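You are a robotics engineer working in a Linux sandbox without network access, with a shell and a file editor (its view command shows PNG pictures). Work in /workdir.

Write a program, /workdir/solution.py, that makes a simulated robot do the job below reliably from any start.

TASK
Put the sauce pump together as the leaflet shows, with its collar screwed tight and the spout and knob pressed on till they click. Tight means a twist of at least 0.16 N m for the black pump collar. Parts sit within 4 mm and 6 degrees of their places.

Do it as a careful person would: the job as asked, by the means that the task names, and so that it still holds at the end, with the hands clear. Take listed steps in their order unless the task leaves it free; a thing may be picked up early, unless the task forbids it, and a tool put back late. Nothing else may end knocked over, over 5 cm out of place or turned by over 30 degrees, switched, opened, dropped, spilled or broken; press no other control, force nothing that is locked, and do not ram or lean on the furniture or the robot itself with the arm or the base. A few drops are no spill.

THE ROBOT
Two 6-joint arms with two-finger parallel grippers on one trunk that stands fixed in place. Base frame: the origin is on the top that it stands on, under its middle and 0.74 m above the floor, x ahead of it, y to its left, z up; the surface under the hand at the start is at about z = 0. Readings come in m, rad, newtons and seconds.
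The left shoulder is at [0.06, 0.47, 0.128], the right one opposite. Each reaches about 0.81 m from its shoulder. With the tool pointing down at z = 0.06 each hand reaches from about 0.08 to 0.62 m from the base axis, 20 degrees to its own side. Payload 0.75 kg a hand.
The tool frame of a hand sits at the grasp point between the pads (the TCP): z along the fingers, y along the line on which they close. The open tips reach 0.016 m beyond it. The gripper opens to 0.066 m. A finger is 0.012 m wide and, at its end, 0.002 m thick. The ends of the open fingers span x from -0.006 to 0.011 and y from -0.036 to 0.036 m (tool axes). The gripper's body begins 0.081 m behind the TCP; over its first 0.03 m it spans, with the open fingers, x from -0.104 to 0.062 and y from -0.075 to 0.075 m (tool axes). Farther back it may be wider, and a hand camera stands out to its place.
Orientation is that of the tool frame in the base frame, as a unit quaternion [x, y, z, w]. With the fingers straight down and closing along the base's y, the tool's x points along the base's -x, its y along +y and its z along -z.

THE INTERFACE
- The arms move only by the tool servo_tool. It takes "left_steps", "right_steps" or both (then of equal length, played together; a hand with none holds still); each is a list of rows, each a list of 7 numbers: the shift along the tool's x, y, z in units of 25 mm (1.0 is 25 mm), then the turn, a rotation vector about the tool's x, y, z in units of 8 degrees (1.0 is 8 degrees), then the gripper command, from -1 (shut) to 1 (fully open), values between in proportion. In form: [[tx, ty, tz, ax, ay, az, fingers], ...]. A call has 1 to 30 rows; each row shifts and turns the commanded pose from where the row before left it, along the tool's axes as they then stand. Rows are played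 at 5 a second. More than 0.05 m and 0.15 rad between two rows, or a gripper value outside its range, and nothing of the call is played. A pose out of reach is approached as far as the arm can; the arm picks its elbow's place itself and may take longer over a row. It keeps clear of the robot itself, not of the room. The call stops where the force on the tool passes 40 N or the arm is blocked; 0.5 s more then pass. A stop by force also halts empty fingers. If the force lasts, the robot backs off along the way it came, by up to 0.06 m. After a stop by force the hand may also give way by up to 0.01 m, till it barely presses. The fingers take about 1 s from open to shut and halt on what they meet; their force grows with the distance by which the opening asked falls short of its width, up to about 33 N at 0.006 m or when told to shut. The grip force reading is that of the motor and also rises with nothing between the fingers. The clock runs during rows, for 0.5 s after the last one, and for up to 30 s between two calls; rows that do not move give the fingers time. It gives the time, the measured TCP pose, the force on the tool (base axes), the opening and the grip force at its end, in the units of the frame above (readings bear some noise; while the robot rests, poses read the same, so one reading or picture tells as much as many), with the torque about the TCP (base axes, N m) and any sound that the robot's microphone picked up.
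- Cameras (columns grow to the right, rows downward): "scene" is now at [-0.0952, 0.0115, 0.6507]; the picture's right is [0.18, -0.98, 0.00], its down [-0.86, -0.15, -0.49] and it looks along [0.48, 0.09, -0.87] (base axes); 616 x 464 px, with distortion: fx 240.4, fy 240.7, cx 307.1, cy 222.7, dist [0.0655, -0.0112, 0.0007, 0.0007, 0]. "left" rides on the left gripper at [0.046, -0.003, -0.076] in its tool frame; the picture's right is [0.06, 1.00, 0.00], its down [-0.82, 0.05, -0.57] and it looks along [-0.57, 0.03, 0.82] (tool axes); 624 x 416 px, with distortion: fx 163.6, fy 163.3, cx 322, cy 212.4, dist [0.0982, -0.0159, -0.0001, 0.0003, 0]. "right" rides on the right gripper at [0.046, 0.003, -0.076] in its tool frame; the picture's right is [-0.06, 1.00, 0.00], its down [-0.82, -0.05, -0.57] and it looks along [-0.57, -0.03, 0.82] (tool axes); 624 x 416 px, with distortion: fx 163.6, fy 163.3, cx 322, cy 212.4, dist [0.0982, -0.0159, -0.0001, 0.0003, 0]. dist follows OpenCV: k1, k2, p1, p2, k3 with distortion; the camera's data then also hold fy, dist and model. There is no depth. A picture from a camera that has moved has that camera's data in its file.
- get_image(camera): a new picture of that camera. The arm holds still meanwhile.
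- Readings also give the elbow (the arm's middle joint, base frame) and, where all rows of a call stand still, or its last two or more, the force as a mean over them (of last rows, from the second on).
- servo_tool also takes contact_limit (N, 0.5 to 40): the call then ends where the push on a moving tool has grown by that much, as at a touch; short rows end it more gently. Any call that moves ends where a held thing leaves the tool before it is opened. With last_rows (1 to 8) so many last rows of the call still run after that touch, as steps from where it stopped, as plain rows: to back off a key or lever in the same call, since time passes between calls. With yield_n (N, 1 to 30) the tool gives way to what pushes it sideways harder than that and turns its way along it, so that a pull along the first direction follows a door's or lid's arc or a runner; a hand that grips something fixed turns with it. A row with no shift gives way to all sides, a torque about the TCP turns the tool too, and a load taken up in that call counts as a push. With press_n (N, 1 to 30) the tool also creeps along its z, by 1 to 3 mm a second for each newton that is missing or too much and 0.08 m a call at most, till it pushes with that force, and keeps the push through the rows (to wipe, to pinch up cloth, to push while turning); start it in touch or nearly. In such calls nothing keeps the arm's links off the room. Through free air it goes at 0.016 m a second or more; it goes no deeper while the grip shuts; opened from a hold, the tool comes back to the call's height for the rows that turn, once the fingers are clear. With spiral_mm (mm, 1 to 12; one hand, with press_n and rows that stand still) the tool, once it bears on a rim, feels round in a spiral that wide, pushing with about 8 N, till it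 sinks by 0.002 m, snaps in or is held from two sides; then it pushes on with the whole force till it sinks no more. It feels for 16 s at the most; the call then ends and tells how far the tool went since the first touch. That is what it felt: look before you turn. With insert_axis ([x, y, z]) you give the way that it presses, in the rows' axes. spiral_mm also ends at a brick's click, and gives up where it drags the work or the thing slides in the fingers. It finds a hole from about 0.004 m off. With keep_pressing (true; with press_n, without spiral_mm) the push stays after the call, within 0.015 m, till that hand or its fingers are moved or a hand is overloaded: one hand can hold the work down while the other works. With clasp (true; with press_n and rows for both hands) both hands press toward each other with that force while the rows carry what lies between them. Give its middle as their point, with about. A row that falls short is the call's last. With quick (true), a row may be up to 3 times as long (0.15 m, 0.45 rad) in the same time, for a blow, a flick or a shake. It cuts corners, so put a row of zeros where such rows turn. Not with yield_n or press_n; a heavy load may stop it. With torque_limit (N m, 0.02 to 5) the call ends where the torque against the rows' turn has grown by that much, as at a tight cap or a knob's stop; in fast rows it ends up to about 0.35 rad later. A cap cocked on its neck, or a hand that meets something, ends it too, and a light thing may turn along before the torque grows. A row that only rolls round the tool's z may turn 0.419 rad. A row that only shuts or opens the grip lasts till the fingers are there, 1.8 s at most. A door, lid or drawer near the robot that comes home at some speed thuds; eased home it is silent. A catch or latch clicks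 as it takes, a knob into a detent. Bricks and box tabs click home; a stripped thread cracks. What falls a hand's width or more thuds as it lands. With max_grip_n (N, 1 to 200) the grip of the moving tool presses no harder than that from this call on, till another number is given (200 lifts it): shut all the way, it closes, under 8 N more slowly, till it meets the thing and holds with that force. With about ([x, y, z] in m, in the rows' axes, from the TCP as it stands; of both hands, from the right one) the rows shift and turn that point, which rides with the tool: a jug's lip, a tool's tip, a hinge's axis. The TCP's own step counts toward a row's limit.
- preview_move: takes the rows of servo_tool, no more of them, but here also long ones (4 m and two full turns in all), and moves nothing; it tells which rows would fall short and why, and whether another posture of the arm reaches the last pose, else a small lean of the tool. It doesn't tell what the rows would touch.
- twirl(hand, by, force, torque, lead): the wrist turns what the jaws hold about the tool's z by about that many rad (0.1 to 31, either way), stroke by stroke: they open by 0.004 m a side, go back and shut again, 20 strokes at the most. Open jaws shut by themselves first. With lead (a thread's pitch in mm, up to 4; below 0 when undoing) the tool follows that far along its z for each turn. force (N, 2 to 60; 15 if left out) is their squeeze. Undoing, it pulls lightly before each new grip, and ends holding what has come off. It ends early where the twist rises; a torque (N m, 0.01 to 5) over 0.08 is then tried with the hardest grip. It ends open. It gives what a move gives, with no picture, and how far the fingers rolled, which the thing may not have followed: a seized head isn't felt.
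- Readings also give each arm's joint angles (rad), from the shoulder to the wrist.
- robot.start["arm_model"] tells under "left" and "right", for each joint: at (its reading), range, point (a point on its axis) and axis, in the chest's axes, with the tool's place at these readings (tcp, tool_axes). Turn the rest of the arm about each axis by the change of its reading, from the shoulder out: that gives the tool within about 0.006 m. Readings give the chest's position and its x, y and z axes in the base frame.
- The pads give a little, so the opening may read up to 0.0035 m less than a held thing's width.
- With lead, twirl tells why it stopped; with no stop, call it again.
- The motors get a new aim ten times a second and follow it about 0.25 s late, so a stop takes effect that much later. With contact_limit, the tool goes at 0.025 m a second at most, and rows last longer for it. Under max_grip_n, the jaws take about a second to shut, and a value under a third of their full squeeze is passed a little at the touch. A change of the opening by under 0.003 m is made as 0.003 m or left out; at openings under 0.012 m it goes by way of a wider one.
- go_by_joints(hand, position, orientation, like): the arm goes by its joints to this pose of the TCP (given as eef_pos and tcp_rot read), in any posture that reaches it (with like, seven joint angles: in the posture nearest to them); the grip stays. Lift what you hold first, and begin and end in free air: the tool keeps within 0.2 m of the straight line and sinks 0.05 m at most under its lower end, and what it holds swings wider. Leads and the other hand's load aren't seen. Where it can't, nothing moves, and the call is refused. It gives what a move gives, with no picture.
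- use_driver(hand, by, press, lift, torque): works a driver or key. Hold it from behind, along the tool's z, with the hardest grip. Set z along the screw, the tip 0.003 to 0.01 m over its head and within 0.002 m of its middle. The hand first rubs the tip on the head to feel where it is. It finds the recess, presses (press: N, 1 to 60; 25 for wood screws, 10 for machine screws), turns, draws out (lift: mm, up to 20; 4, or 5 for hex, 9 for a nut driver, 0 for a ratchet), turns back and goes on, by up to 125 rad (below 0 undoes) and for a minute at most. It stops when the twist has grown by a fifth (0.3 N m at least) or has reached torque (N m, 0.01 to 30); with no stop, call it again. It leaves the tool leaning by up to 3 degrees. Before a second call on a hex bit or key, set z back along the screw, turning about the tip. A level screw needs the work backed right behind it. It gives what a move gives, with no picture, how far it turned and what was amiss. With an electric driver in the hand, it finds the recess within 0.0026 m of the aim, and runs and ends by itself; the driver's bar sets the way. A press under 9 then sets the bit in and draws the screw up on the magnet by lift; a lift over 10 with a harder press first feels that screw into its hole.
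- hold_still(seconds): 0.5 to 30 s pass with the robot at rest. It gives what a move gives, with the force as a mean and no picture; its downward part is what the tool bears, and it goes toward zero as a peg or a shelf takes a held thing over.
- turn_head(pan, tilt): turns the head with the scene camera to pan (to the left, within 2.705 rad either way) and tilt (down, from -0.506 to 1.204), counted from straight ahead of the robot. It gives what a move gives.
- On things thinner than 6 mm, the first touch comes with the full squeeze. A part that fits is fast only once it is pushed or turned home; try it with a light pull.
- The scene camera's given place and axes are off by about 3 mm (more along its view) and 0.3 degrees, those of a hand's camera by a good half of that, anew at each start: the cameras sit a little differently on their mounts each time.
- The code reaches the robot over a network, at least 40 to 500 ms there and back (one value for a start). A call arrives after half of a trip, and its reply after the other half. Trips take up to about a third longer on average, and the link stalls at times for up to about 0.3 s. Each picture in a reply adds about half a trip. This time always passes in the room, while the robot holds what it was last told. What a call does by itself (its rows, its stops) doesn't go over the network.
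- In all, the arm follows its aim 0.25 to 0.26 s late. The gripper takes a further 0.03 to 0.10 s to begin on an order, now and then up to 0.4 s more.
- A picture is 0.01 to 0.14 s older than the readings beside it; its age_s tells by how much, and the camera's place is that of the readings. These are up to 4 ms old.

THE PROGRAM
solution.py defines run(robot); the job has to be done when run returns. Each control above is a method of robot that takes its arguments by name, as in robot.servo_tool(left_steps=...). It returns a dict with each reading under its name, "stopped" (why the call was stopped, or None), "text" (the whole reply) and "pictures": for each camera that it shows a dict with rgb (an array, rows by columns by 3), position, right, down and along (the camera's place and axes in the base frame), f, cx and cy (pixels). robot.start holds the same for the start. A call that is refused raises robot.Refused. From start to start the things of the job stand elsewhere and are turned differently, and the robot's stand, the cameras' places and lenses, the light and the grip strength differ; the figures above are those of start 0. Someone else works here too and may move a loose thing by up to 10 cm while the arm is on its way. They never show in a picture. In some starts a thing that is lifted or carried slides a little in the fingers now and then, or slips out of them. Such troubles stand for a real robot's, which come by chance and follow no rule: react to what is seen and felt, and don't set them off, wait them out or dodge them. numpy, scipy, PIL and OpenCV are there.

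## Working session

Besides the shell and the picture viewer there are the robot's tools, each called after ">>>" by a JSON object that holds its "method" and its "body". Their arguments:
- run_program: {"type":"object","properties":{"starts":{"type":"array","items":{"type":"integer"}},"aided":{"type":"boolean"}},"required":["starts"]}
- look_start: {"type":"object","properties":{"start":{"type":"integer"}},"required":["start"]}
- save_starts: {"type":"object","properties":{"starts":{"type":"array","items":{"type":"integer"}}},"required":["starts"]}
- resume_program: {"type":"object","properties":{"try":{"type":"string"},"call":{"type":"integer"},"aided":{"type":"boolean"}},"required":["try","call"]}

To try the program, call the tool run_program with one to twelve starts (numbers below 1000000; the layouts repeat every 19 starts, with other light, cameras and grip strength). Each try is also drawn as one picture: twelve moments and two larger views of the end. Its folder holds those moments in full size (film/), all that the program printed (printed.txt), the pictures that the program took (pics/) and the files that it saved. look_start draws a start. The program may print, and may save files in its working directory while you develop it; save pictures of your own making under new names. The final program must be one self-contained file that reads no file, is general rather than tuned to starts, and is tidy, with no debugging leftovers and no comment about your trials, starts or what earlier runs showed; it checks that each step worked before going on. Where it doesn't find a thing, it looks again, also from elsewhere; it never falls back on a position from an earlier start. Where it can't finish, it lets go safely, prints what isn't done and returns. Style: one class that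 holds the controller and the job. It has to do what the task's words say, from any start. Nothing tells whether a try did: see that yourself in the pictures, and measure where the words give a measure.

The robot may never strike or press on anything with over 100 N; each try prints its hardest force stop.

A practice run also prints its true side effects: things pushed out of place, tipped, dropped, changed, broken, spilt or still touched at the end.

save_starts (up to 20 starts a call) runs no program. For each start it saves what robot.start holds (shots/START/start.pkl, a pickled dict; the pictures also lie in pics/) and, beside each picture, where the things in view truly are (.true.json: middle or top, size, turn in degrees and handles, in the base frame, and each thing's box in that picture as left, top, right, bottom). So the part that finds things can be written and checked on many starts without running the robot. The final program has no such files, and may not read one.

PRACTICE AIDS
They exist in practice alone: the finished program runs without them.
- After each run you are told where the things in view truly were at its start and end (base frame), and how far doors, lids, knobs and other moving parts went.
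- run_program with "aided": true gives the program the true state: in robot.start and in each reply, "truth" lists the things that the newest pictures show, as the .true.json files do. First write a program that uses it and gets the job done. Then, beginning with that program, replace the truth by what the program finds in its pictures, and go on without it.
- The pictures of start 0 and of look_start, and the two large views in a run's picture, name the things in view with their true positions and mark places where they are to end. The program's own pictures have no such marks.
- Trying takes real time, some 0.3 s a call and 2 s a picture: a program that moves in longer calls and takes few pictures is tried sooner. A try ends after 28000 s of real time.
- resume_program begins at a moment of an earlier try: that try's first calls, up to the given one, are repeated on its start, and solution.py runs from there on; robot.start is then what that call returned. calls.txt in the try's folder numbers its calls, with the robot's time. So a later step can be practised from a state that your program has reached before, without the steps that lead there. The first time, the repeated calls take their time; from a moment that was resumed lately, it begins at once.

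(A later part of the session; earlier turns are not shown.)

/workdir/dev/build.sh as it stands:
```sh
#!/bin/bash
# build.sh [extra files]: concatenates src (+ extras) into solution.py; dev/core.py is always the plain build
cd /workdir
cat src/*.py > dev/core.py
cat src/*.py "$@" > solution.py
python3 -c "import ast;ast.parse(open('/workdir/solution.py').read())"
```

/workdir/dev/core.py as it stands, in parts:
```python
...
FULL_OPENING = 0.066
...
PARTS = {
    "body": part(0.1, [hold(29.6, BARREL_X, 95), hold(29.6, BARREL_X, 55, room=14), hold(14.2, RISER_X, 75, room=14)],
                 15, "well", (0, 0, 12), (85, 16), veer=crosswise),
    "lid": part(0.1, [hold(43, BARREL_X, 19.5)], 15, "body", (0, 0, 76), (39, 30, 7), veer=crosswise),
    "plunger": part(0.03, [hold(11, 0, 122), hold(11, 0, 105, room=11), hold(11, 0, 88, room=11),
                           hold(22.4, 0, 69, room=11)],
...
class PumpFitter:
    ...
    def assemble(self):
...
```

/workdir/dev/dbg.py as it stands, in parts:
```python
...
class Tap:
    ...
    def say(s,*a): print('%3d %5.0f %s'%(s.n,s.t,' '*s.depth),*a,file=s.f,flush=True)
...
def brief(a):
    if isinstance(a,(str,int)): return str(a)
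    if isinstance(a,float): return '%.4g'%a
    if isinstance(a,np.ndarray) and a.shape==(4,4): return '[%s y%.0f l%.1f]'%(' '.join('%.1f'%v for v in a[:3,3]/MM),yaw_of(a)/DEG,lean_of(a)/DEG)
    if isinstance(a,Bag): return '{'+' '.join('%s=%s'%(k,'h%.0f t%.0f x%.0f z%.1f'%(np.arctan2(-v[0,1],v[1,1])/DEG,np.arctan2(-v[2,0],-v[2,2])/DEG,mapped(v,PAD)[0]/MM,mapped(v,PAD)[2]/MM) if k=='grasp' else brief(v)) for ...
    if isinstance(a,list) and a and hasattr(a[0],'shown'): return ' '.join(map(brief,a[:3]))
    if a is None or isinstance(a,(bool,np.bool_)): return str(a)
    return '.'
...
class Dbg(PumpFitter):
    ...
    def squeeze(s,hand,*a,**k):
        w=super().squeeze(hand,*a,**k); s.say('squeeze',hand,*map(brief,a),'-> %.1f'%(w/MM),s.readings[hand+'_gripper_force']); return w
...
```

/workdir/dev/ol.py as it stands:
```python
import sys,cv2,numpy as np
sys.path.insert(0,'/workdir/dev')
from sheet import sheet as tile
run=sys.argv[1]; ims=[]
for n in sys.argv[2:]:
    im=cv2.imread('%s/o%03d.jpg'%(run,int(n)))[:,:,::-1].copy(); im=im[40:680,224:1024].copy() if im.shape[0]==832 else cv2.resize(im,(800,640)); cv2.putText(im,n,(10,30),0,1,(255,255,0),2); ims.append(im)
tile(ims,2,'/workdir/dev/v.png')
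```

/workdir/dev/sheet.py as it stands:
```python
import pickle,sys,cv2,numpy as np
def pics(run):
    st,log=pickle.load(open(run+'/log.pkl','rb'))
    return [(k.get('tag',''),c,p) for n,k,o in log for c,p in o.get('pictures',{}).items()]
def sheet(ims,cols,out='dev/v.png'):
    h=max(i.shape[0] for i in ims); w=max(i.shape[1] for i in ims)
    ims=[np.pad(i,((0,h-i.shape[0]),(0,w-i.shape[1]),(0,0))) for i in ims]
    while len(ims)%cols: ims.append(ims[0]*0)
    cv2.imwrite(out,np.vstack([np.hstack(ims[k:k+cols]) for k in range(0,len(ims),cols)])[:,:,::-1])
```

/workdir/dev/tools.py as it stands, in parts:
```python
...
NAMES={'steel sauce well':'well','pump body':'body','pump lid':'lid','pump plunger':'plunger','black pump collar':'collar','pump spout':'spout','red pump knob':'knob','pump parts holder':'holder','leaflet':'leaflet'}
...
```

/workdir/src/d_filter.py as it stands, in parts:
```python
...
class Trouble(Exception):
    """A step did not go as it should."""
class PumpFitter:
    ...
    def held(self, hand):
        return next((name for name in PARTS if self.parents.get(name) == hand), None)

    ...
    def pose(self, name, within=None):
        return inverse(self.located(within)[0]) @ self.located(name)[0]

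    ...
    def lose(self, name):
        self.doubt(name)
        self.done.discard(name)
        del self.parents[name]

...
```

```bash
cd /workdir && cat > dev/x8.py <<'E'

class Drill(Dbg):
    """practice only: opens the fingers somewhere along each part's first carry"""
    def glide(s,hand,path,speed,free=True):
        name=s.held(hand)
        if not(free and name in s.todo and len(path)>12 and speed==0.1): return super().glide(hand,path,speed,free)
        s.todo.remove(name); k=int(2+(len(path)-5)*s.rng.uniform()**1.7)
        super().glide(hand,path[:k],speed); at=brief(s.pose(name)); s.lose(name); s.grips[hand]=FULL_OPENING
        super().glide(hand,path[k-1:k+2],speed,False); s.squeeze(hand,FULL_OPENING)
        t=[(t['centre'],t['tilt']) for t in s.robot.last.get('truth',[]) if NAMES.get(t['name'])==name]; s.say('SPOILT',name,t); print('dropped',name,'at',at,'share %.2f'%(k/len(path)),t)
        raise Trouble('dropped on purpose')
    def fit(s,name):
        r=super().fit(name)
        if r and s.attempts[name]>2: print(' ',name,'took',s.attempts[name])
        return r
def run(robot):
    s=Drill(robot); s.rng=np.random.default_rng(int(robot.start['pictures']['scene']['rgb'].sum())); s.todo=list(PARTS)
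    try: s.assemble()
    except Exception as e: s.say(traceback.format_exc()); print('CRASH',repr(e))
    s.say('END',[(NAMES[t['name']],t['centre'],t['yaw'],t['tilt']) for t in s.robot.last.get('truth',[])])
E
dev/build.sh dev/tools.py dev/dbg.py dev/x8.py
```

```text
(no output)
```

>>> {"method": "run_program", "body": {"starts": [4,6,9,11,12,13], "aided": true}}

```text
start 4: the program ran to its end; ended at 2132 s after 659 calls; force stops 0; side effects: none; picture: runs/044_start4/film.png
truly, at the start (base frame, m): steel sauce well middle [0.158, -0.041, 0.048], turned 77.0 degrees; pump body middle [0.293, 0.139, 0.057], turned 66.0 degrees; pump lid middle [0.142, 0.186, 0.012], turned 110.0 degrees; pump plunger middle [0.361, -0.214, 0.078], turned -106.0 degrees; black pump collar middle [0.139, -0.315, 0.01], turned -157.0 degrees; pump spout middle [0.338, -0.298, 0.05], turned -106.0 degrees; red pump knob middle [0.292, -0.115, 0.014], turned -113.0 degrees; pump parts holder middle [0.353, -0.243, 0.026], turned -106.0 degrees; leaflet middle [0.534, 0.006, 0.133], turned -89.0 degrees
truly, at the end (base frame, m): steel sauce well middle [0.158, -0.041, 0.048], turned 77.0 degrees; pump body middle [0.156, -0.042, 0.069], turned -104.0 degrees; pump lid middle [0.158, -0.042, 0.1], turned -104.0 degrees; pump plunger middle [0.164, -0.012, 0.098], turned 44.0 degrees; black pump collar middle [0.164, -0.012, 0.122], turned 65.0 degrees; pump spout middle [0.142, -0.109, 0.128], turned -101.0 degrees; red pump knob middle [0.164, -0.012, 0.172], turned 133.0 degrees; pump parts holder middle [0.353, -0.243, 0.026], turned -106.0 degrees
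dropped body at [288.2 148.2 111.4 y67 l0.6] share 0.17 [([0.394, 0.207, 0.017], 92)]
Setback: dropped on purpose
Setback: the body has slid too far in the fingers
Setback: the body is not where it was expected
Setback: the body has slipped out of the fingers
  body took 6
dropped lid at [152.9 -21.0 181.3 y-116 l3.8] share 0.87 [([0.097, 0.025, 0.087], 43)]
Setback: dropped on purpose
dropped plunger at [324.0 -130.9 96.0 y-95 l0.7] share 0.26 [([0.348, -0.057, 0.011], 88)]
Setback: dropped on purpose
dropped collar at [164.4 -26.2 213.6 y67 l4.5] share 0.85 [([0.168, -0.058, 0.12], 122)]
Setback: dropped on purpose
dropped spout at [339.1 -230.6 74.3 y-103 l0.2] share 0.12 [([0.281, -0.29, 0.007], 90)]
Setback: dropped on purpose
dropped knob at [170.6 -7.2 223.8 y-40 l0.5] share 0.81 []
Setback: dropped on purpose
  knob took 3
The pump is assembled.

start 6: the program ran to its end; ended at 1757 s after 316 calls; force stops 0; side effects: none; picture: runs/044_start6/film.png
truly, at the start (base frame, m): steel sauce well middle [0.338, 0.099, 0.048], turned 171.0 degrees; pump body middle [0.147, 0.246, 0.057], turned -114.0 degrees; pump lid middle [0.175, -0.125, 0.012], turned -102.0 degrees; pump plunger middle [0.388, -0.046, 0.078], turned -85.0 degrees; black pump collar middle [0.334, -0.218, 0.01], turned -145.0 degrees; pump spout middle [0.395, -0.133, 0.05], turned -85.0 degrees; red pump knob middle [0.297, -0.022, 0.014], turned 169.0 degrees; pump parts holder middle [0.39, -0.076, 0.026], turned -85.0 degrees; leaflet middle [0.584, -0.01, 0.133], turned -80.0 degrees
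truly, at the end (base frame, m): steel sauce well middle [0.338, 0.099, 0.048], turned 171.0 degrees; pump body middle [0.339, 0.1, 0.069], turned -9.0 degrees; pump lid middle [0.339, 0.099, 0.1], turned -9.0 degrees; pump plunger middle [0.438, -0.08, 0.011], turned 2.0 degrees; black pump collar middle [0.334, -0.218, 0.01], turned -145.0 degrees; pump spout middle [0.395, -0.133, 0.05], turned -86.0 degrees; red pump knob middle [0.329, -0.11, 0.02], turned -127.0 degrees
dropped body at [156.8 247.9 76.1 y-114 l1.5] share 0.15 [([0.172, 0.285, 0.057], 0)]
Setback: dropped on purpose
dropped lid at [261.7 -56.7 160.6 y-68 l3.1] share 0.44 [([0.262, -0.052, 0.012], 0)]
Setback: dropped on purpose
dropped plunger at [389.3 -42.4 43.6 y-86 l1.2] share 0.08 [([0.438, -0.08, 0.011], 88)]
Setback: dropped on purpose
Setback: neither hand can take the plunger to its place
Setback: neither hand can take the plunger to its place
Setback: neither hand can take the plunger to its place
Setback: neither hand can take the plunger to its place
Setback: neither hand can take the plunger to its place
Setback: neither hand can take the plunger to its place
Setback: neither hand can take the plunger to its place
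Setback: neither hand can take the plunger to its place
Setback: neither hand can take the plunger to its place
Not done: plunger, collar, tightening, spout, knob

start 9: the program ran to its end; ended at 1501 s after 376 calls; force stops 0; side effects: none; picture: runs/044_start9/film.png
truly, at the start (base frame, m): steel sauce well middle [0.069, -0.277, 0.048], turned -1.0 degrees; pump body middle [-0.05, -0.223, 0.057], turned -98.0 degrees; pump lid middle [0.323, -0.109, 0.012], turned 78.0 degrees; pump plunger middle [0.127, 0.171, 0.078], turned 72.0 degrees; black pump collar middle [0.026, 0.162, 0.01], turned -154.0 degrees; pump spout middle [0.155, 0.254, 0.05], turned 72.0 degrees; red pump knob middle [0.207, -0.025, 0.014], turned 32.0 degrees
truly, at the end (base frame, m): steel sauce well middle [0.069, -0.277, 0.048], turned -1.0 degrees; pump body middle [0.067, -0.278, 0.069], turned 179.0 degrees; pump lid middle [0.067, -0.277, 0.1], turned 179.0 degrees; pump plunger middle [0.146, 0.222, 0.079], turned 96.0 degrees; black pump collar middle [0.026, 0.162, 0.01], turned -154.0 degrees; pump spout middle [0.158, 0.262, 0.05], turned 71.0 degrees; red pump knob middle [0.207, -0.025, 0.014], turned 32.0 degrees; pump parts holder middle [0.139, 0.208, 0.026], turned 71.0 degrees
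dropped body at [-46.5 -225.7 25.3 y-97 l0.9] share 0.06 [([-0.041, -0.235, 0.057], 0)]
Setback: dropped on purpose
dropped lid at [307.9 -115.6 42.0 y84 l1.5] share 0.07 [([0.308, -0.117, 0.012], 0)]
Setback: dropped on purpose
dropped plunger at [128.2 161.2 62.3 y71 l0.7] share 0.06 [([0.145, 0.213, 0.079], 48)]
Setback: dropped on purpose
Setback: the fingers missed the plunger
Setback: the fingers missed the plunger
Setback: the fingers missed the plunger
Setback: the fingers missed the plunger
Setback: the fingers missed the plunger
Setback: the fingers missed the plunger
Setback: the fingers missed the plunger
Setback: the left arm was held up on its way
Setback: the fingers missed the plunger
Not done: plunger, collar, tightening, spout, knob

start 11: the program ran to its end; ended at 1926 s after 689 calls; force stops 0; side effects: sp lid was dropped, not set down; sp body was dropped, not set down; picture: runs/044_start11/film.png
truly, at the start (base frame, m): steel sauce well middle [0.389, 0.021, 0.048], turned -30.0 degrees; pump body middle [0.463, 0.317, 0.057], turned 174.0 degrees; pump lid middle [0.244, 0.268, 0.012], turned -41.0 degrees; pump plunger middle [0.36, -0.169, 0.078], turned -96.0 degrees; black pump collar middle [0.431, 0.232, 0.01], turned 140.0 degrees; pump spout middle [0.351, -0.255, 0.05], turned -96.0 degrees; red pump knob middle [0.241, -0.116, 0.014], turned -59.0 degrees; pump parts holder middle [0.357, -0.198, 0.026], turned -96.0 degrees; leaflet middle [0.65, 0.064, 0.133], turned -93.0 degrees
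truly, at the end (base frame, m): steel sauce well middle [0.389, 0.021, 0.048], turned -30.0 degrees; pump body middle [0.39, 0.02, 0.069], turned -31.0 degrees; pump lid middle [0.389, 0.02, 0.1], turned -30.0 degrees; pump plunger middle [0.363, 0.036, 0.098], turned 130.0 degrees; black pump collar middle [0.363, 0.036, 0.122], turned 33.0 degrees; pump spout middle [0.448, -0.016, 0.128], turned -32.0 degrees; red pump knob middle [0.363, 0.036, 0.172], turned -156.0 degrees; pump parts holder middle [0.357, -0.199, 0.026], turned -96.0 degrees
dropped body at [445.0 282.4 118.8 y149 l7.6] share 0.23 [([0.382, 0.278, 0.057], 0)]
Setback: dropped on purpose
dropped lid at [248.8 254.9 125.1 y-41 l0.6] share 0.35 [([0.252, 0.255, 0.012], 0)]
Setback: dropped on purpose
dropped plunger at [379.0 -104.5 135.1 y-91 l0.9] share 0.33 [([0.519, -0.154, 0.011], 88)]
Setback: dropped on purpose
dropped collar at [420.2 162.4 69.3 y39 l1.1] share 0.18 [([0.369, 0.123, 0.01], 180)]
Setback: dropped on purpose
  collar took 3
dropped spout at [399.6 -107.6 118.1 y-69 l1.8] share 0.36 [([0.428, -0.127, 0.007], 90)]
Setback: dropped on purpose
  spout took 3
dropped knob at [361.7 33.3 220.5 y-15 l0.5] share 0.73 [([0.352, -0.495, 0.02], 98)]
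Setback: dropped on purpose
The pump is assembled.

start 12: the program ran to its end; ended at 2715 s after 1085 calls; force stops 0; side effects: none; picture: runs/044_start12/film.png
truly, at the start (base frame, m): steel sauce well middle [0.314, 0.105, 0.048], turned 74.0 degrees; pump body middle [0.463, 0.215, 0.057], turned -74.0 degrees; pump lid middle [0.267, 0.344, 0.012], turned 110.0 degrees; pump plunger middle [0.326, -0.087, 0.078], turned -71.0 degrees; black pump collar middle [0.239, -0.24, 0.01], turned 114.0 degrees; pump spout middle [0.354, -0.169, 0.05], turned -71.0 degrees; red pump knob middle [0.129, 0.035, 0.014], turned 146.0 degrees; pump parts holder middle [0.336, -0.115, 0.026], turned -71.0 degrees; leaflet middle [0.624, 0.035, 0.133], turned -89.0 degrees
truly, at the end (base frame, m): steel sauce well middle [0.315, 0.106, 0.048], turned 74.0 degrees; pump body middle [0.316, 0.107, 0.069], turned -107.0 degrees; pump lid middle [0.316, 0.107, 0.1], turned -106.0 degrees; pump plunger middle [0.325, 0.136, 0.098], turned 39.0 degrees; black pump collar middle [0.325, 0.136, 0.122], turned 138.0 degrees; pump spout middle [0.26, -0.281, 0.015], turned -45.0 degrees; red pump knob middle [0.132, -0.003, 0.016], turned 41.0 degrees
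dropped body at [459.3 217.4 38.5 y-74 l1.4] share 0.20 [([0.441, 0.231, 0.057], 0)]
Setback: dropped on purpose
dropped lid at [270.8 341.9 49.4 y109 l0.3] share 0.05 [([0.267, 0.344, 0.012], 0)]
Setback: dropped on purpose
dropped plunger at [339.4 20.9 155.7 y-58 l0.3] share 0.54 [([0.074, 0.04, 0.011], 88)]
Setback: dropped on purpose
dropped collar at [241.9 -245.3 31.4 y-35 l0.5] share 0.03 [([0.235, -0.242, 0.01], 0)]
Setback: dropped on purpose
Setback: the collar is not where it was expected
  collar took 3
dropped spout at [345.2 -129.5 70.0 y-71 l0.5] share 0.06 [([0.357, -0.291, 0.007], 90)]
Setback: dropped on purpose
Setback: the spout has slid in the fingers
Setback: the spout does not go into its place
Setback: the spout does not go into its place
Setback: the spout does not go into its place
Setback: the spout does not go into its place
Setback: the spout does not go into its place
Setback: the spout does not go into its place
Setback: the spout does not go into its place
Not done: spout, knob

start 13: the program ran to its end; ended at 483 s after 201 calls; force stops 9, the hardest at 67 N; side effects: none; picture: runs/044_start13/film.png
truly, at the start (base frame, m): steel sauce well middle [0.208, 0.078, 0.048], turned -17.0 degrees; pump body middle [0.363, 0.017, 0.057], turned -89.0 degrees; pump lid middle [0.327, 0.342, 0.012], turned -101.0 degrees; pump plunger middle [0.487, -0.132, 0.078], turned -87.0 degrees; black pump collar middle [0.339, -0.24, 0.01], turned 165.0 degrees; pump spout middle [0.492, -0.22, 0.05], turned -87.0 degrees; red pump knob middle [0.167, -0.188, 0.014], turned 48.0 degrees; end fork middle [0.23, -0.938, 0.016], turned -90.0 degrees; leaflet middle [0.59, 0.192, 0.133], turned -89.0 degrees;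 end fork middle [0.23, -1.043, 0.016], turned 90.0 degrees; pump parts holder middle [0.489, -0.162, 0.026], turned -87.0 degrees
truly, at the end (base frame, m): steel sauce well middle [0.208, 0.078, 0.048], turned -17.0 degrees; pump body middle [0.207, 0.077, 0.069], turned 164.0 degrees; pump lid middle [0.26, 0.248, 0.01], turned 122.0 degrees; pump plunger middle [0.487, -0.132, 0.078], turned -87.0 degrees; black pump collar middle [0.339, -0.24, 0.01], turned 165.0 degrees; pump spout middle [0.492, -0.22, 0.05], turned -87.0 degrees; red pump knob middle [0.167, -0.188, 0.014], turned 48.0 degrees
dropped body at [350.3 24.1 106.3 y-95 l2.6] share 0.25 [([0.33, 0.076, 0.057], 0)]
Setback: dropped on purpose
dropped lid at [243.5 101.0 208.9 y178 l1.0] share 0.60 [([0.219, 0.29, 0.01], 171)]
Setback: dropped on purpose
Setback: the left arm was held up on its way
Setback: the left arm was held up on its way
Setback: the left arm was held up on its way
Setback: the left arm was held up on its way
Setback: the left arm was held up on its way
Setback: the left arm was held up on its way
Setback: the left arm was held up on its way
Setback: the left arm was held up on its way
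Setback: the left arm was held up on its way
Not done: lid, plunger, collar, tightening, spout, knob
```

```bash
cd /workdir && cp dev/solution_22tries.py solution.py
```

```text
(no output)
```

```bash
cd /workdir && awk '/SPOILT lid/{f=1} f' runs/044_start13/log.txt | grep -v "None stops so far" | grep -vE "stopovers|plan lid|ranked \.|^.{12,16}find" | cut -c1-200 | head -60; python3 dev/ol.py runs/044_start13 $(ls runs/044_start13 | grep -E "^o1[0-9][0-9]" | sed 's/o//;s/.jpg//' | awk '$1>90' | sed -n '4p;8p;10p;12p')
```

```text
110   304       SPOILT lid [([0.219, 0.29, 0.01], 171)]
110   304      !! travel Trouble('dropped on purpose')
110   304     !! lower Trouble('dropped on purpose')
110   304    !! deliver Trouble('dropped on purpose')
110   304   !! fit Trouble('dropped on purpose')
110   304   back_off
110   304   fit lid
111   304    look scene well:0.92 holder:0.89 leaflet:0.90 body:0.90 plunger:0.89 collar:0.90 spout:0.86 knob:0.91 | err 
111   304    hunt lid
111   304     park left
111   304      travel left [260.0 500.0 330.0 y0 l180.0]
112   310       glide left z 332.5 err [0.5 0.2 2.6] 0.5 F [5.3 1.2 4.4] w 66.0 T 0.02
112   310     park right
113   310     look scene well:0.92 holder:0.89 leaflet:0.90 body:0.90 plunger:0.90 collar:0.90 spout:0.87 knob:0.91 | err 
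113   310     = ranked {merit=0.6491 pose=[218.1 290.8 -1.9 y150 l7.5] shown=.} {merit=0.6359 pose=[217.8 289.9 -2.1 y146 l3.3] shown=.} {pose=[150.1 207.5 76.6 y-128 l63.8] shown=. merit=0.6268} 0.6s
113   310     vantage . .
113   310     = vantage . 0.2s
113   310     park right
113   310     travel left [234.8 357.8 177.8 y-90 l157.1]
114   327      glide left z 176.6 err [ 0.   0.  -1.2] 0.5 F [ 0.9 -0.5  3.1] w 66.0 T 0.01
115   327     look left well:0.90 leaflet:0.85 | err 
115   327     = ranked {merit=0.6682 pose=[219.1 289.9 -5.9 y142 l5.7] shown=.} {merit=0.6435 pose=[219.8 290.8 -3.6 y147 l4.0] shown=.} {pose=[188.0 86.5 97.0 y-34 l72.2] shown=. merit=0.63} 2.3s
115   327     vantage . .
115   327     = vantage . 0.2s
115   327     park right
115   327     travel left [157.5 302.1 175.8 y-15 l157.1]
116   345      glide left z 176.8 err [-1.2  0.6  0.8] 0.2 F [ 4.4 -3.9  1.2] w 66.0 T 0.02
117   345     look left well:0.60 leaflet:0.88 | err 
117   345     = ranked {merit=0.7023 pose=[218.9 289.0 -5.9 y142 l4.4] shown=.} {merit=0.5997 pose=[206.9 79.3 93.2 y158 l5.4] shown=.} {pose=[187.5 85.1 96.9 y-32 l77.6] shown=. merit=0.5611} 3.6s
117   345    ground lid
117   345    goals lid
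117   345     = plan {cost=0.1017 hand=left grasp=h90 t15 x-31 z19.5} 0.3s
117   345    = goals . 0.3s
117   345    = plan {cost=0.1017 hand=left grasp=h90 t15 x-31 z19.5} 0.3s
117   345    pick lid {cost=0.1017 hand=left grasp=h90 t15 x-31 z19.5}
117   345     approach left lid [-31.0 -0.7 29.7 y90 l165.0] 0.63
117   345      park right
117   345      travel left [250.8 276.7 77.4 y-140 l168.2]
118   372       glide left z 76.6 err [ 0.3 -1.6 -0.6] 0.2 F [ 1.4 -1.1  2.1] w 66.0 T 0.02
119   372      look left well:0.88 body:0.83 lid:0.56 | err lid(0.7 -1.6 -5.0 -0.9 -168.1)
120   372      look scene well:0.92 holder:0.89 leaflet:0.90 body:0.90 lid:0.77 plunger:0.90 collar:0.90 spout:0.87 knob:0.91 | err lid(0.8 -1.5 -4.8 -0.9 -168.1)
121   376      glide left z 50.0 err [0.5 0.2 0.7] 0.5 F [ 0.8 -0.8  3.3] w 66.0 T -0.01
122   376      look left well:0.86 body:0.86 lid:0.55 | err lid(-0.1 -0.4 -6.0 -0.8 -169.8)
123   378      glide left z 35.0 err [ 4.3 -0.9  7.5] 1.2 F [-3.7  6.4 26.7] w 65.5 T -0.04
124   380      >> servo_tool stopped in row 3 (left hand): the force on the tool passed its limit at 67 N (the readings are from after the stop); the commanded pose is now the measured one stops so fa
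124   380     !! approach Trouble('the left arm was held up on its way')
124   380    !! pick Trouble('the left arm was held up on its way')
124   380   !! fit Trouble('the left arm was held up on its way')
124   380   back_off
124   380    raise_hand left 0.06
125   382     push  left z 93.4 err [-0.3  0.2 -1.6] 0.4 F [ 0.  -0.8 -5.6] w 66.0 T 0.03
125   382   fit lid
126   382    look scene well:0.92 holder:0.89 leaflet:0.90 body:0.91 lid:0.70 plunger:0.90 collar:0.90 spout:0.87 knob:0.91 | err 
126   382    ground lid
126   382    goals lid
126   382     = plan {cost=0.1076 hand=left grasp=h90 t15 x-31 z19.5} 0.3s
126   382    = goals . 0.3s
126   382    = plan {cost=0.1076 hand=left grasp=h90 t15 x-31 z19.5} 0.3s
126   382    pick lid {cost=0.1076 hand=left grasp=h90 t15 x-31 z19.5}
126   382     approach left lid [-31.0 -0.7 29.7 y90 l165.0] 0.6
```

View /workdir/dev/v.png

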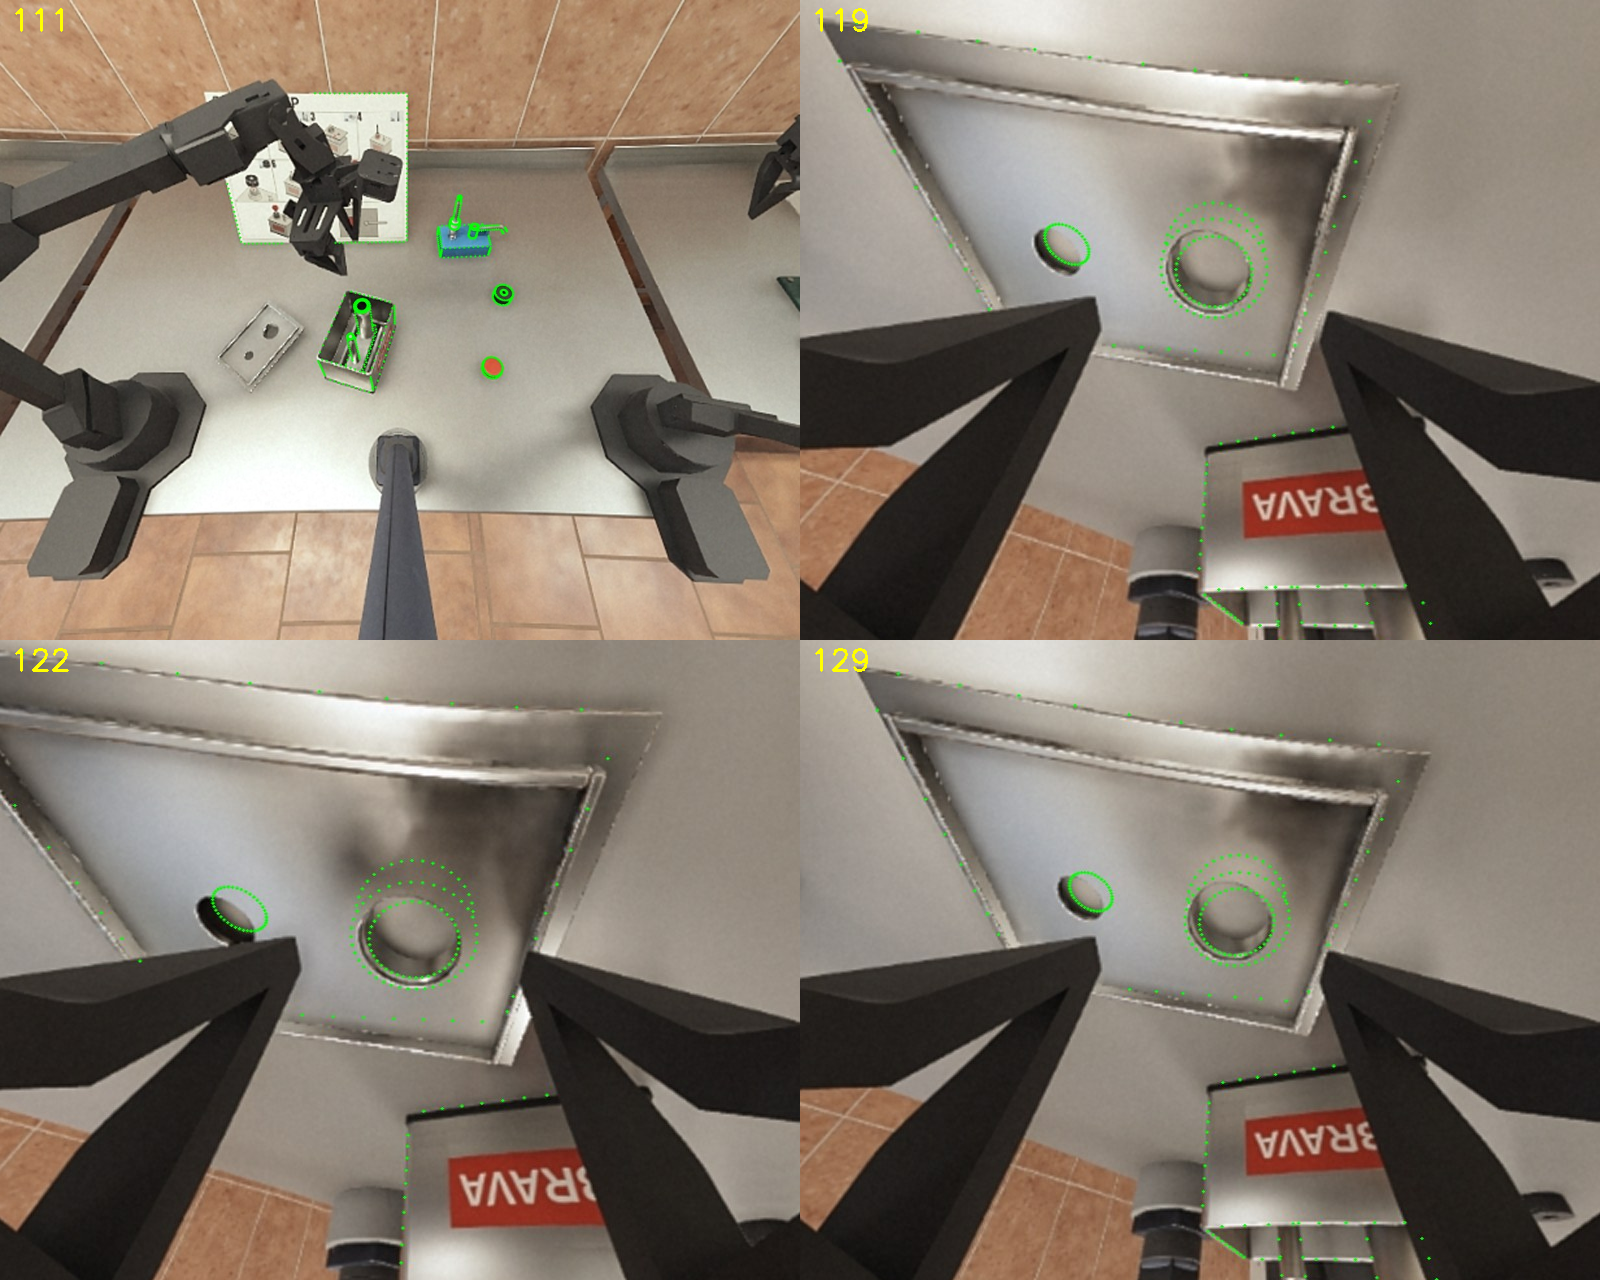

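```bash
cd /workdir && f(){ awk "/SPOILT $2/{f=1} f" runs/044_start$1/log.txt | grep -vE "stopovers|plan $2|ranked \.|^.{12,16}find|park|travel|vantage|back_off" | cut -c1-$4 | head -$3; }; f 9 plunger 36 170; echo; f 6 plunger 20 170
```

```text
201   597       SPOILT plunger [([0.145, 0.213, 0.079], 48)]
201   597     !! lower Trouble('dropped on purpose')
201   597    !! deliver Trouble('dropped on purpose')
201   597   !! fit Trouble('dropped on purpose')
201   597    raise_hand right 0.06
202   599     push  right z 264.9 err [-0.7  0.4  0.8] 0.2 F [ -1.1 -10.   -2.8] w 66.0 T 0.02
202   599   fit plunger
203   599    look scene well:0.85 holder:0.90 leaflet:0.73 body:0.86 lid:0.80 collar:0.90 spout:0.79 knob:0.90 | err 
203   599    hunt plunger
205   607       glide right z 329.4 err [ 0.5 -0.5 -0.6] 0.5 F [5.  0.5 4.2] w 66.0 T 0.01
206   607     look scene well:0.86 holder:0.90 leaflet:0.75 body:0.84 lid:0.83 collar:0.90 spout:0.79 knob:0.90 | err 
206   607     = ranked {pose=[132.3 173.2 41.8 y67 l85.1] shown=. merit=0.701} {pose=[198.8 288.3 55.5 y132 l89.4] shown=. merit=0.6533} {pose=[20.8 -221.4 40.3 y-9 l38.7
207   623      glide left z 167.9 err [ 0.1  0.2 -0.6] 0.7 F [-0.3 -0.6  3.1] w 66.0 T -0.00
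208   623     look left holder:0.87 leaflet:0.87 collar:0.89 spout:0.80 knob:0.89 | err 
208   623     = ranked {pose=[165.2 263.0 120.2 y66 l128.1] shown=. merit=0.75} {pose=[124.2 161.2 35.1 y106 l52.4] shown=. merit=0.7332} {merit=0.6451 pose=[176.9 255.8 
209   641      glide left z 175.5 err [ 1.  -0.3  0.8] 0.4 F [-1.6  4.5 -0.8] w 66.0 T 0.01
210   641     look left holder:0.88 leaflet:0.90 collar:0.91 spout:0.79 knob:0.87 | err 
210   641     = ranked {pose=[164.8 262.0 120.8 y58 l129.1] shown=. merit=0.7679} {pose=[124.9 161.6 34.8 y110 l51.7] shown=. merit=0.7402} {pose=[20.9 -221.9 40.0 y-8 l3
212   663      glide left z 173.8 err [-0.4  0.9 -0.9] 0.8 F [ 1.4 -6.1  0.1] w 66.0 T -0.01
213   663     look left holder:0.89 leaflet:0.86 collar:0.88 spout:0.86 knob:0.88 | err 
213   663     = ranked {pose=[164.7 260.9 122.5 y60 l130.6] shown=. merit=0.7787} {pose=[124.9 162.0 34.7 y103 l51.4] shown=. merit=0.7458} {pose=[20.4 -221.1 40.3 y-9 l3
214   684      glide left z 175.3 err [ 0.5 -0.8  1.1] 0.4 F [-2.4  3.9 -2.2] w 66.0 T 0.03
215   684     look left holder:0.87 leaflet:0.87 collar:0.90 spout:0.82 | err 
215   684     = ranked {pose=[164.9 261.1 122.2 y59 l130.3] shown=. merit=0.7775} {pose=[125.3 162.7 34.4 y114 l50.7] shown=. merit=0.7523} {pose=[20.6 -221.9 39.7 y-8 l3
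217   708      glide left z 173.0 err [-0.1  1.5 -1. ] 0.4 F [ 2.  -6.8  1.9] w 66.0 T 0.00
218   708     look left holder:0.89 collar:0.77 spout:0.86 | err 
218   708     = ranked {pose=[164.5 260.2 123.7 y66 l131.6] shown=. merit=0.7905} {pose=[124.7 162.1 34.5 y109 l51.1] shown=. merit=0.7605} {pose=[107.1 141.6 14.8 y72 l6
218   708    ground plunger
218   708    goals plunger
218   708     = plan {cost=6.232 hand=left grasp=h180 t82 x0 z122.0} 2.9s
218   708     = plan {cost=4.37 hand=left grasp=h180 t90 x0 z105.0} 5.7s
218   708    = goals . 15.8s
218   708    = plan {cost=4.37 hand=left grasp=h180 t90 x0 z105.0} 6.0s
218   708    pick plunger {cost=4.37 hand=left grasp=h180 t90 x0 z105.0}
218   708     approach left plunger [10.0 -0.0 107.0 y180 l90.0] 0.63
219   744       glide left z 100.8 err [ 0.9 -0.6 -0.3] 0.6 F [-0.9  7.6  0.6] w 22.5 T -0.05

179   507       SPOILT plunger [([0.438, -0.08, 0.011], 88)]
179   507     !! lower Trouble('dropped on purpose')
179   507    !! deliver Trouble('dropped on purpose')
179   507   !! fit Trouble('dropped on purpose')
179   507    raise_hand left 0.06
180   510     push  left z 260.5 err [1.1 0.8 3.9] 0.6 F [-8.4 11.5 -5.6] w 66.0 T -0.00
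180   510   fit plunger
181   510    look scene well:0.89 holder:0.88 leaflet:0.90 body:0.86 lid:0.89 collar:0.89 spout:0.87 knob:0.46 | err 
181   510    hunt plunger
182   516       glide left z 332.7 err [-1.7 -1.5  2.8] 0.4 F [ 4.9 -0.8  4.1] w 66.0 T -0.01
183   516     look scene well:0.89 holder:0.88 leaflet:0.90 body:0.87 lid:0.88 collar:0.89 spout:0.85 knob:0.52 | err 
183   516     = ranked {pose=[265.6 64.9 12.2 y-77 l20.9] shown=. merit=0.5195} {pose=[285.7 60.4 19.4 y88 l11.4] shown=. merit=0.5098} {pose=[282.1 66.1 -1.0 y-54 l17.4]
184   530      glide right z 176.2 err [ 1.8  0.1 -0.3] 0.6 F [-5.2 -8.2 -2. ] w 66.0 T 0.04
185   530     look right well:0.90 holder:0.88 leaflet:0.86 body:0.81 lid:0.86 spout:0.84 knob:0.48 | err 
185   530     = ranked {merit=0.6345 pose=[445.0 -145.7 8.4 y-178 l91.0] shown=.} {merit=0.5606 pose=[445.2 -6.2 9.8 y-4 l90.6] shown=.} {pose=[391.1 51.3 45.8 y-81 l86.5
186   547      glide right z 174.3 err [-1.5  0.5 -1.4] 0.4 F [10.3  5.9  1.4] w 66.0 T -0.00
187   547     look right well:0.88 holder:0.87 leaflet:0.84 body:0.87 lid:0.86 collar:0.62 spout:0.87 | err 
187   547     = ranked {merit=0.7268 pose=[442.3 -145.7 9.6 y-179 l89.7] shown=.} {merit=0.6953 pose=[444.3 -6.1 10.7 y-3 l90.9] shown=.} {pose=[390.6 53.5 44.3 y-80 l83.
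188   565      glide right z 179.7 err [0.5 0.3 0.9] 0.4 F [6.5 5.9 0.7] w 66.0 T 0.02
189   565     look right well:0.84 holder:0.88 leaflet:0.78 lid:0.84 collar:0.88 spout:0.83 knob:0.60 | err 
```

```bash
cd /workdir && awk "/SPOILT spout/{f=1} f" runs/044_start12/log.txt | grep -E "SPOILT|pick |!! fit|lower |= fit|in hand|err spout" | awk '/look|in hand/{n++; if(n%12>1) next} {print}' | cut -c1-170 | head -60
```

```text
455  1193       SPOILT spout [([0.357, -0.291, 0.007], 90)]
455  1193     !! lower Trouble('dropped on purpose')
455  1193   !! fit Trouble('dropped on purpose')
464  1250    pick spout {cost=4.325 hand=right grasp=h-0 t8 x24 z23.9}
467  1289      look right well:0.89 holder:0.90 lid:0.89 collar:0.92 spout:0.88 | err spout(-1.4 -0.7 0.2 -3.9 -0.3)
479  1304     lower spout {base=None anchor=[340.0 -300.0 0.0 y-135 l0.0] cost=3.099 hand=right}
487  1322      look right spout:0.87 knob:0.74 | err spout(-3.0 -1.3 -1.0 0.0 0.3)
487  1322         in hand spout grip pt [ 4.1  0.2 13.6] axis [-0.042 -0.868 -0.495] world [337.5 -299.6 13.0 y-135 l0.3]
495  1334   = fit False 92.7s
496  1334    pick spout {cost=0.1441 hand=right grasp=h-165 t23 x0 z15.0}
507  1358     lower spout {base=body cost=0.06235 hand=right}
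522  1382      look right leaflet:0.90 body:0.86 lid:0.84 plunger:0.81 collar:0.90 spout:0.87 | err spout(-0.3 0.3 0.2 -0.2 0.1)
522  1382         in hand spout grip pt [4.2 0.1 9.6] axis [-0.508  0.004 -0.861] world [310.8 75.6 126.2 y-108 l8.1]
536  1428     !! lower Trouble('the spout has slid in the fingers')
537  1430   !! fit Trouble('the spout has slid in the fingers')
538  1430     lower spout {base=body cost=0.5128 hand=right}
555  1455         in hand spout grip pt [4.3 0.2 9.3] axis [-0.658  0.003 -0.753] world [311.2 75.6 127.3 y-108 l0.7]
558  1459         in hand spout grip pt [4.3 0.1 9.3] axis [-0.658  0.004 -0.753] world [311.1 74.0 138.8 y-107 l1.6]
604  1552      look right leaflet:0.90 body:0.86 lid:0.88 plunger:0.81 collar:0.91 spout:0.87 | err spout(-0.1 0.3 0.8 -0.7 -0.9)
604  1552         in hand spout grip pt [4.7 0.2 8.4] axis [-0.75   0.02  -0.661] world [313.1 76.4 127.8 y-108 l0.1]
604  1552     !! lower Trouble('the spout does not go into its place')
605  1554   !! fit Trouble('the spout does not go into its place')
606  1554     lower spout {base=body cost=0.9096 hand=right}
641  1622         in hand spout grip pt [4.8 0.1 7.8] axis [-0.774  0.005 -0.633] world [312.2 77.0 128.1 y-107 l0.6]
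651  1660      look right leaflet:0.88 body:0.82 lid:0.87 plunger:0.84 collar:0.91 spout:0.84 | err spout(-0.3 1.0 2.2 -0.7 0.7)
681  1722     !! lower Trouble('the spout does not go into its place')
682  1725   !! fit Trouble('the spout does not go into its place')
683  1725     lower spout {base=body cost=1.206 hand=right}
686  1756      look scene well:0.90 holder:0.89 leaflet:0.90 body:0.86 lid:0.88 plunger:0.84 collar:0.88 spout:0.82 knob:0.88 | err spout(0.9 0.8 1.8 -0.5 0.2)
686  1756         in hand spout grip pt [4.9 0.1 8.1] axis [-0.797  0.005 -0.604] world [309.1 75.1 147.0 y-107 l1.2]
729  1862         in hand spout grip pt [4.9 0.1 8.1] axis [-0.797  0.008 -0.604] world [310.6 74.0 135.5 y-107 l1.1]
738  1873      look right leaflet:0.90 body:0.85 lid:0.85 plunger:0.89 collar:0.91 spout:0.81 | err spout(0.5 0.5 0.5 -1.2 -0.6)
758  1923     !! lower Trouble('the spout does not go into its place')
759  1926   !! fit Trouble('the spout does not go into its place')
760  1926     lower spout {base=body cost=1.196 hand=right}
772  1969      look right leaflet:0.90 body:0.85 lid:0.86 collar:0.87 spout:0.87 | err spout(0.2 0.3 2.0 -0.3 -0.4)
772  1969         in hand spout grip pt [5.4 0.2 7.2] axis [-0.82   0.017 -0.572] world [311.1 77.8 127.8 y-107 l0.6]
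828  2114      look right leaflet:0.90 body:0.86 lid:0.85 plunger:0.84 collar:0.91 spout:0.77 | err spout(-0.9 -0.8 -0.1 -1.6 -2.7)
828  2114         in hand spout grip pt [5.2 0.2 7.2] axis [-0.819  0.014 -0.573] world [313.6 77.1 127.7 y-107 l0.3]
840  2130     !! lower Trouble('the spout does not go into its place')
841  2132   !! fit Trouble('the spout does not go into its place')
842  2132     lower spout {base=body cost=1.373 hand=right}
867  2216         in hand spout grip pt [5.1 0.2 7.2] axis [-0.819  0.016 -0.574] world [312.2 78.3 127.7 y-107 l0.2]
870  2221         in hand spout grip pt [5.1 0.2 7.2] axis [-0.819  0.015 -0.574] world [312.4 76.8 136.9 y-106 l1.1]
919  2315      look right leaflet:0.88 body:0.86 lid:0.86 plunger:0.80 collar:0.91 spout:0.79 | err spout(-0.6 -0.5 -0.3 -1.0 -1.9)
919  2315         in hand spout grip pt [5.1 0.1 7.1] axis [-0.819  0.014 -0.574] world [312.9 77.4 127.7 y-107 l0.1]
919  2315     !! lower Trouble('the spout does not go into its place')
920  2318   !! fit Trouble('the spout does not go into its place')
921  2318     lower spout {base=body cost=1.366 hand=right}
953  2410         in hand spout grip pt [5.1 0.1 7.2] axis [-0.819  0.014 -0.574] world [312.0 77.8 127.6 y-107 l0.1]
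964  2448      look right leaflet:0.90 body:0.84 lid:0.86 plunger:0.87 collar:0.91 spout:0.79 | err spout(-0.2 -0.1 -0.7 -2.0 -3.5)
995  2496     !! lower Trouble('the spout does not go into its place')
996  2499   !! fit Trouble('the spout does not go into its place')
997  2499     lower spout {base=body cost=1.367 hand=right}
1000  2530      look scene well:0.89 holder:0.89 leaflet:0.90 body:0.82 lid:0.88 plunger:0.85 collar:0.89 spout:0.81 knob:0.89 | err spout(-0.8 0.5 -1.4 -1.7 -2.8)
1000  2530         in hand spout grip pt [5.  0.1 7.2] axis [-0.818  0.014 -0.575] world [312.1 78.4 155.6 y-107 l0.2]
1040  2619         in hand spout grip pt [5.  0.1 7.2] axis [-0.818  0.013 -0.575] world [310.9 77.1 137.8 y-107 l0.9]
1046  2626      look right leaflet:0.89 body:0.86 lid:0.86 plunger:0.84 collar:0.90 spout:0.77 | err spout(-0.2 1.2 -0.4 -2.0 -3.1)
1067  2678     !! lower Trouble('the spout does not go into its place')
1068  2680   !! fit Trouble('the spout does not go into its place')
```

```bash
cd /workdir && awk '$1>=496 && $1<=537' runs/044_start12/log.txt | grep -vE "park|travel|plan|sits spout" | cut -c1-165 | head -75; python3 dev/ol.py runs/044_start12 506 515 522 536
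```

```text
496  1334    look scene well:0.90 holder:0.88 leaflet:0.90 body:0.84 lid:0.88 plunger:0.86 collar:0.89 spout:0.88 knob:0.88 | err 
496  1334    ground spout
496  1334    goals spout
496  1334    = goals . 0.7s
496  1334    pick spout {cost=0.1441 hand=right grasp=h-165 t23 x0 z15.0}
496  1334     approach right spout [1.9 0.5 25.0 y-165 l157.5] 0.6
498  1348       glide right z 76.0 err [ 1.5 -0.3  0.1] 0.3 F [0.5 0.1 4.5] w 39.6 T 0.04
499  1348      look right holder:0.86 leaflet:0.91 spout:0.88 | err spout(-2.5 -0.3 0.0 0.2 -0.3)
500  1350      glide right z 50.1 err [-0.6  0.5 -1. ] 0.3 F [ 0.7 -0.5  3.7] w 39.6 T 0.06
501  1350      look right holder:0.91 leaflet:0.90 spout:0.87 | err spout(-2.5 -0.2 0.1 0.1 -0.3)
502  1352      glide right z 30.9 err [-0.1 -0.1 -0.2] 0.2 F [-5.2 -2.6  1.3] w 39.6 T 0.06
503  1354      glide right z 25.8 err [ 1.1 -0.   0.2] 0.2 F [-2.7 -1.4  2. ] w 39.6 T 0.08
504  1354      look right holder:0.89 leaflet:0.91 spout:0.86 | err spout(-2.4 -0.2 0.2 0.1 -0.3)
505  1357     squeeze right 0 -> 17.6 32.8
505  1357     raise_hand right 0.03
506  1358      push  right z 55.9 err [-2.7  0.2 -0.1] 0.2 F [ 0.2  1.7 -6.5] w 17.6 T -0.02
507  1358     look right holder:0.81 leaflet:0.90 spout:0.87 knob:0.57 | err spout(-1.9 0.7 0.8 -0.6 0.0)
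507  1358        in hand spout grip pt [ 4.   0.2 10.1] axis [-0.38   0.013 -0.925] world [334.0 -297.3 30.4 y-135 l1.0]
507  1358    deliver spout .
507  1358     lower spout {base=body cost=0.06235 hand=right}
508  1366       glide right z 173.2 err [-1.6 -1.9  2.2] 0.6 F [ 9.1 17.7  3.5] w 17.6 T 0.07
509  1366      look right well:0.85 leaflet:0.86 body:0.84 lid:0.86 plunger:0.84 spout:0.87 | err body(-0.3 0.9 -0.0 0.5 0.8) spout(0.3 0.4 0.8 0.0 -0.2)
509  1366         on well body [0.3 -0.4 12.0 y179 l0.8]
509  1366         in hand spout grip pt [ 4.   0.2 10.1] axis [-0.379  0.016 -0.925] world [310.6 72.9 147.3 y-108 l0.8]
510  1366      look scene well:0.90 holder:0.88 leaflet:0.90 body:0.84 lid:0.88 plunger:0.87 collar:0.89 spout:0.78 knob:0.88 | err spout(0.4 0.5 0.7 0.1 -0.1)
510  1366         in hand spout grip pt [ 3.9  0.2 10.2] axis [-0.381  0.017 -0.925] world [310.7 73.2 147.2 y-108 l0.9]
511  1369      glide right z 164.8 err [-1.2  0.5 -1.5] 0.4 F [1.7 3.9 3.2] w 17.6 T 0.00
512  1370      push  right z 164.9 err [ 0.8 -0.8  2.6] 0.2 F [ 0.4  1.8 -3. ] w 17.6 T 0.03
513  1372      push  right z 160.1 err [1.2 0.1 1.8] 0.2 F [ 7.8 13.5  1.6] w 17.6 T 0.01
514  1372      look right well:0.75 leaflet:0.90 body:0.78 lid:0.88 plunger:0.83 collar:0.87 spout:0.86 | err body(-0.1 0.9 0.0 0.4 0.8) spout(0.2 1.1 0.7 -0.8 -0.3)
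514  1372         on well body [0.4 -0.7 12.0 y179 l0.8]
514  1372         in hand spout grip pt [ 4.   0.2 10.1] axis [-0.38   0.018 -0.925] world [312.2 74.8 134.2 y-108 l0.7]
515  1374      push  right z 159.0 err [ 1.5 -0.1  0.7] 0.3 F [ 8.4 15.8  3.1] w 17.6 T -0.00
516  1375      push  right z 158.6 err [ 1.7 -0.3  0.3] 0.3 F [ 8.4 16.   2.7] w 17.6 T 0.02
517  1376      push  right z 157.3 err [-0.5  0.  -1. ] 0.2 F [ 7.1 10.1 -1. ] w 17.6 T -0.04
518  1378      push  right z 156.7 err [-0.5 -0.2  2.5] 0.3 F [ 6.5 12.2  0.8] w 17.6 T -0.01
519  1379      push  right z 152.7 err [-0.3  0.5  2.4] 0.3 F [-4.1 -5.6 -2. ] w 17.6 T 0.03
520  1381      push  right z 152.6 err [-0.2  1.   6.3] 0.7 F [1.  2.4 3.7] w 17.6 T 0.01
521  1382      push  right z 151.2 err [-0.   2.7  8.9] 1.0 F [ 3.5  6.5 11.6] w 17.6 T -0.01
522  1382      look right leaflet:0.90 body:0.86 lid:0.84 plunger:0.81 collar:0.90 spout:0.87 | err spout(-0.3 0.3 0.2 -0.2 0.1)
522  1382         in hand spout grip pt [4.2 0.1 9.6] axis [-0.508  0.004 -0.861] world [310.8 75.6 126.2 y-108 l8.1]
522  1382      = sits False 0.0s
523  1384      push  right z 148.1 err [ 0.4  0.7 -0.4] 0.7 F [-5.6 -9.3 -4.3] w 17.6 T 0.01
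523  1384      stir right [311.8 73.3 148.5 y93 l158.4] [311.3 71.1 122.9 y-108 l9.7] 0.0034 0.02618
524  1390       push  right z 149.4 err [0.6 0.5 0.9] 0.7 F [ -6.2 -12.9  -3.9] w 17.6 T 0.02
525  1395       push  right z 146.6 err [-0.6 -0.1 -1.8] 0.8 F [ 6.3 12.8  4. ] w 17.6 T 0.00
526  1400       push  right z 147.7 err [ 2.1 -0.8 -0.8] 0.7 F [-0.2 -0.2 -5.1] w 17.6 T 0.02
527  1406       push  right z 149.4 err [-0.7  0.4  0.9] 0.7 F [ -7.8 -13.6  -3.4] w 17.6 T -0.01
528  1411       push  right z 149.4 err [ 3.3 -0.   0.9] 0.5 F [ 9.1 15.2  0.7] w 17.6 T 0.04
529  1416       push  right z 148.9 err [-0.6  0.3  0.5] 0.7 F [ -7.1 -10.9  -2.1] w 17.6 T -0.03
530  1418       push  right z 147.6 err [ 1.8 -0.1 -0.8] 0.7 F [5.1 9.7 1.5] w 17.6 T -0.04
531  1421      push  right z 148.0 err [2.1 0.4 5.1] 0.4 F [5.9 7.8 3.8] w 17.6 T 0.03
532  1422      push  right z 148.0 err [1.9 0.2 9.1] 0.4 F [ 1.4 -0.6  4.6] w 17.6 T -0.04
533  1422      look right leaflet:0.87 body:0.76 lid:0.84 plunger:0.88 collar:0.85 spout:0.82 | err spout(0.1 1.3 0.8 -0.2 0.7)
533  1422         in hand spout grip pt [4.5 0.2 9.3] axis [-0.666  0.002 -0.746] world [312.9 71.7 122.8 y-109 l11.7]
533  1422      = sits False 0.0s
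534  1426      push  right z 158.1 err [-1.3  2.2 -0.9] 0.7 F [ 6.6 11.3 -0.7] w 17.6 T 0.03
535  1428      push  right z 155.0 err [-0.   1.6  0.3] 0.8 F [0.8 0.7 3.5] w 17.6 T 0.00
536  1428      look right leaflet:0.87 body:0.85 lid:0.88 plunger:0.90 collar:0.88 spout:0.77 | err body(0.7 1.6 0.2 -0.6 1.1) spout(-0.5 1.5 0.7 0.1 -0.4)
536  1428         on well body [-0.2 -1.0 12.2 y179 l1.1]
536  1428         in hand spout grip pt [4.4 0.2 9.3] axis [-0.662 -0.002 -0.75 ] world [311.0 74.8 130.4 y-107 l0.6]
536  1428     !! lower Trouble('the spout has slid in the fingers')
536  1428     raise_hand right 0.01495
537  1430      push  right z 171.9 err [0.1 0.8 1.6] 0.5 F [ 1.6  0.6 -5.2] w 17.6 T -0.05
537  1430    !! deliver Trouble('the spout has slid in the fingers')
537  1430   !! fit Trouble('the spout has slid in the fingers')
537  1430   back_off
537  1430   fit spout[ WARN:0@0.010] global loadsave.cpp:275 findDecoder imread_('runs/044_start12/o506.jpg'): can't open/read file: check file path/integrity
Traceback (most recent call last):
  File "/workdir/dev/ol.py", line 6, in <module>
    im=cv2.imread('%s/o%03d.jpg'%(run,int(n)))[:,:,::-1].copy(); im=im[40:680,224:1024].copy() if im.shape[0]==832 else cv2.resize(im,(800,640)); cv2.putText(im,n,(10,30),0,1,(255,255,0),2); ims.append(im)
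       ~~~~~~~~~~~~~~~~~~~~~~~~~~~~~~~~~~~~~~~^^^^^^^^^^
TypeError: 'NoneType' object is not subscriptable
```

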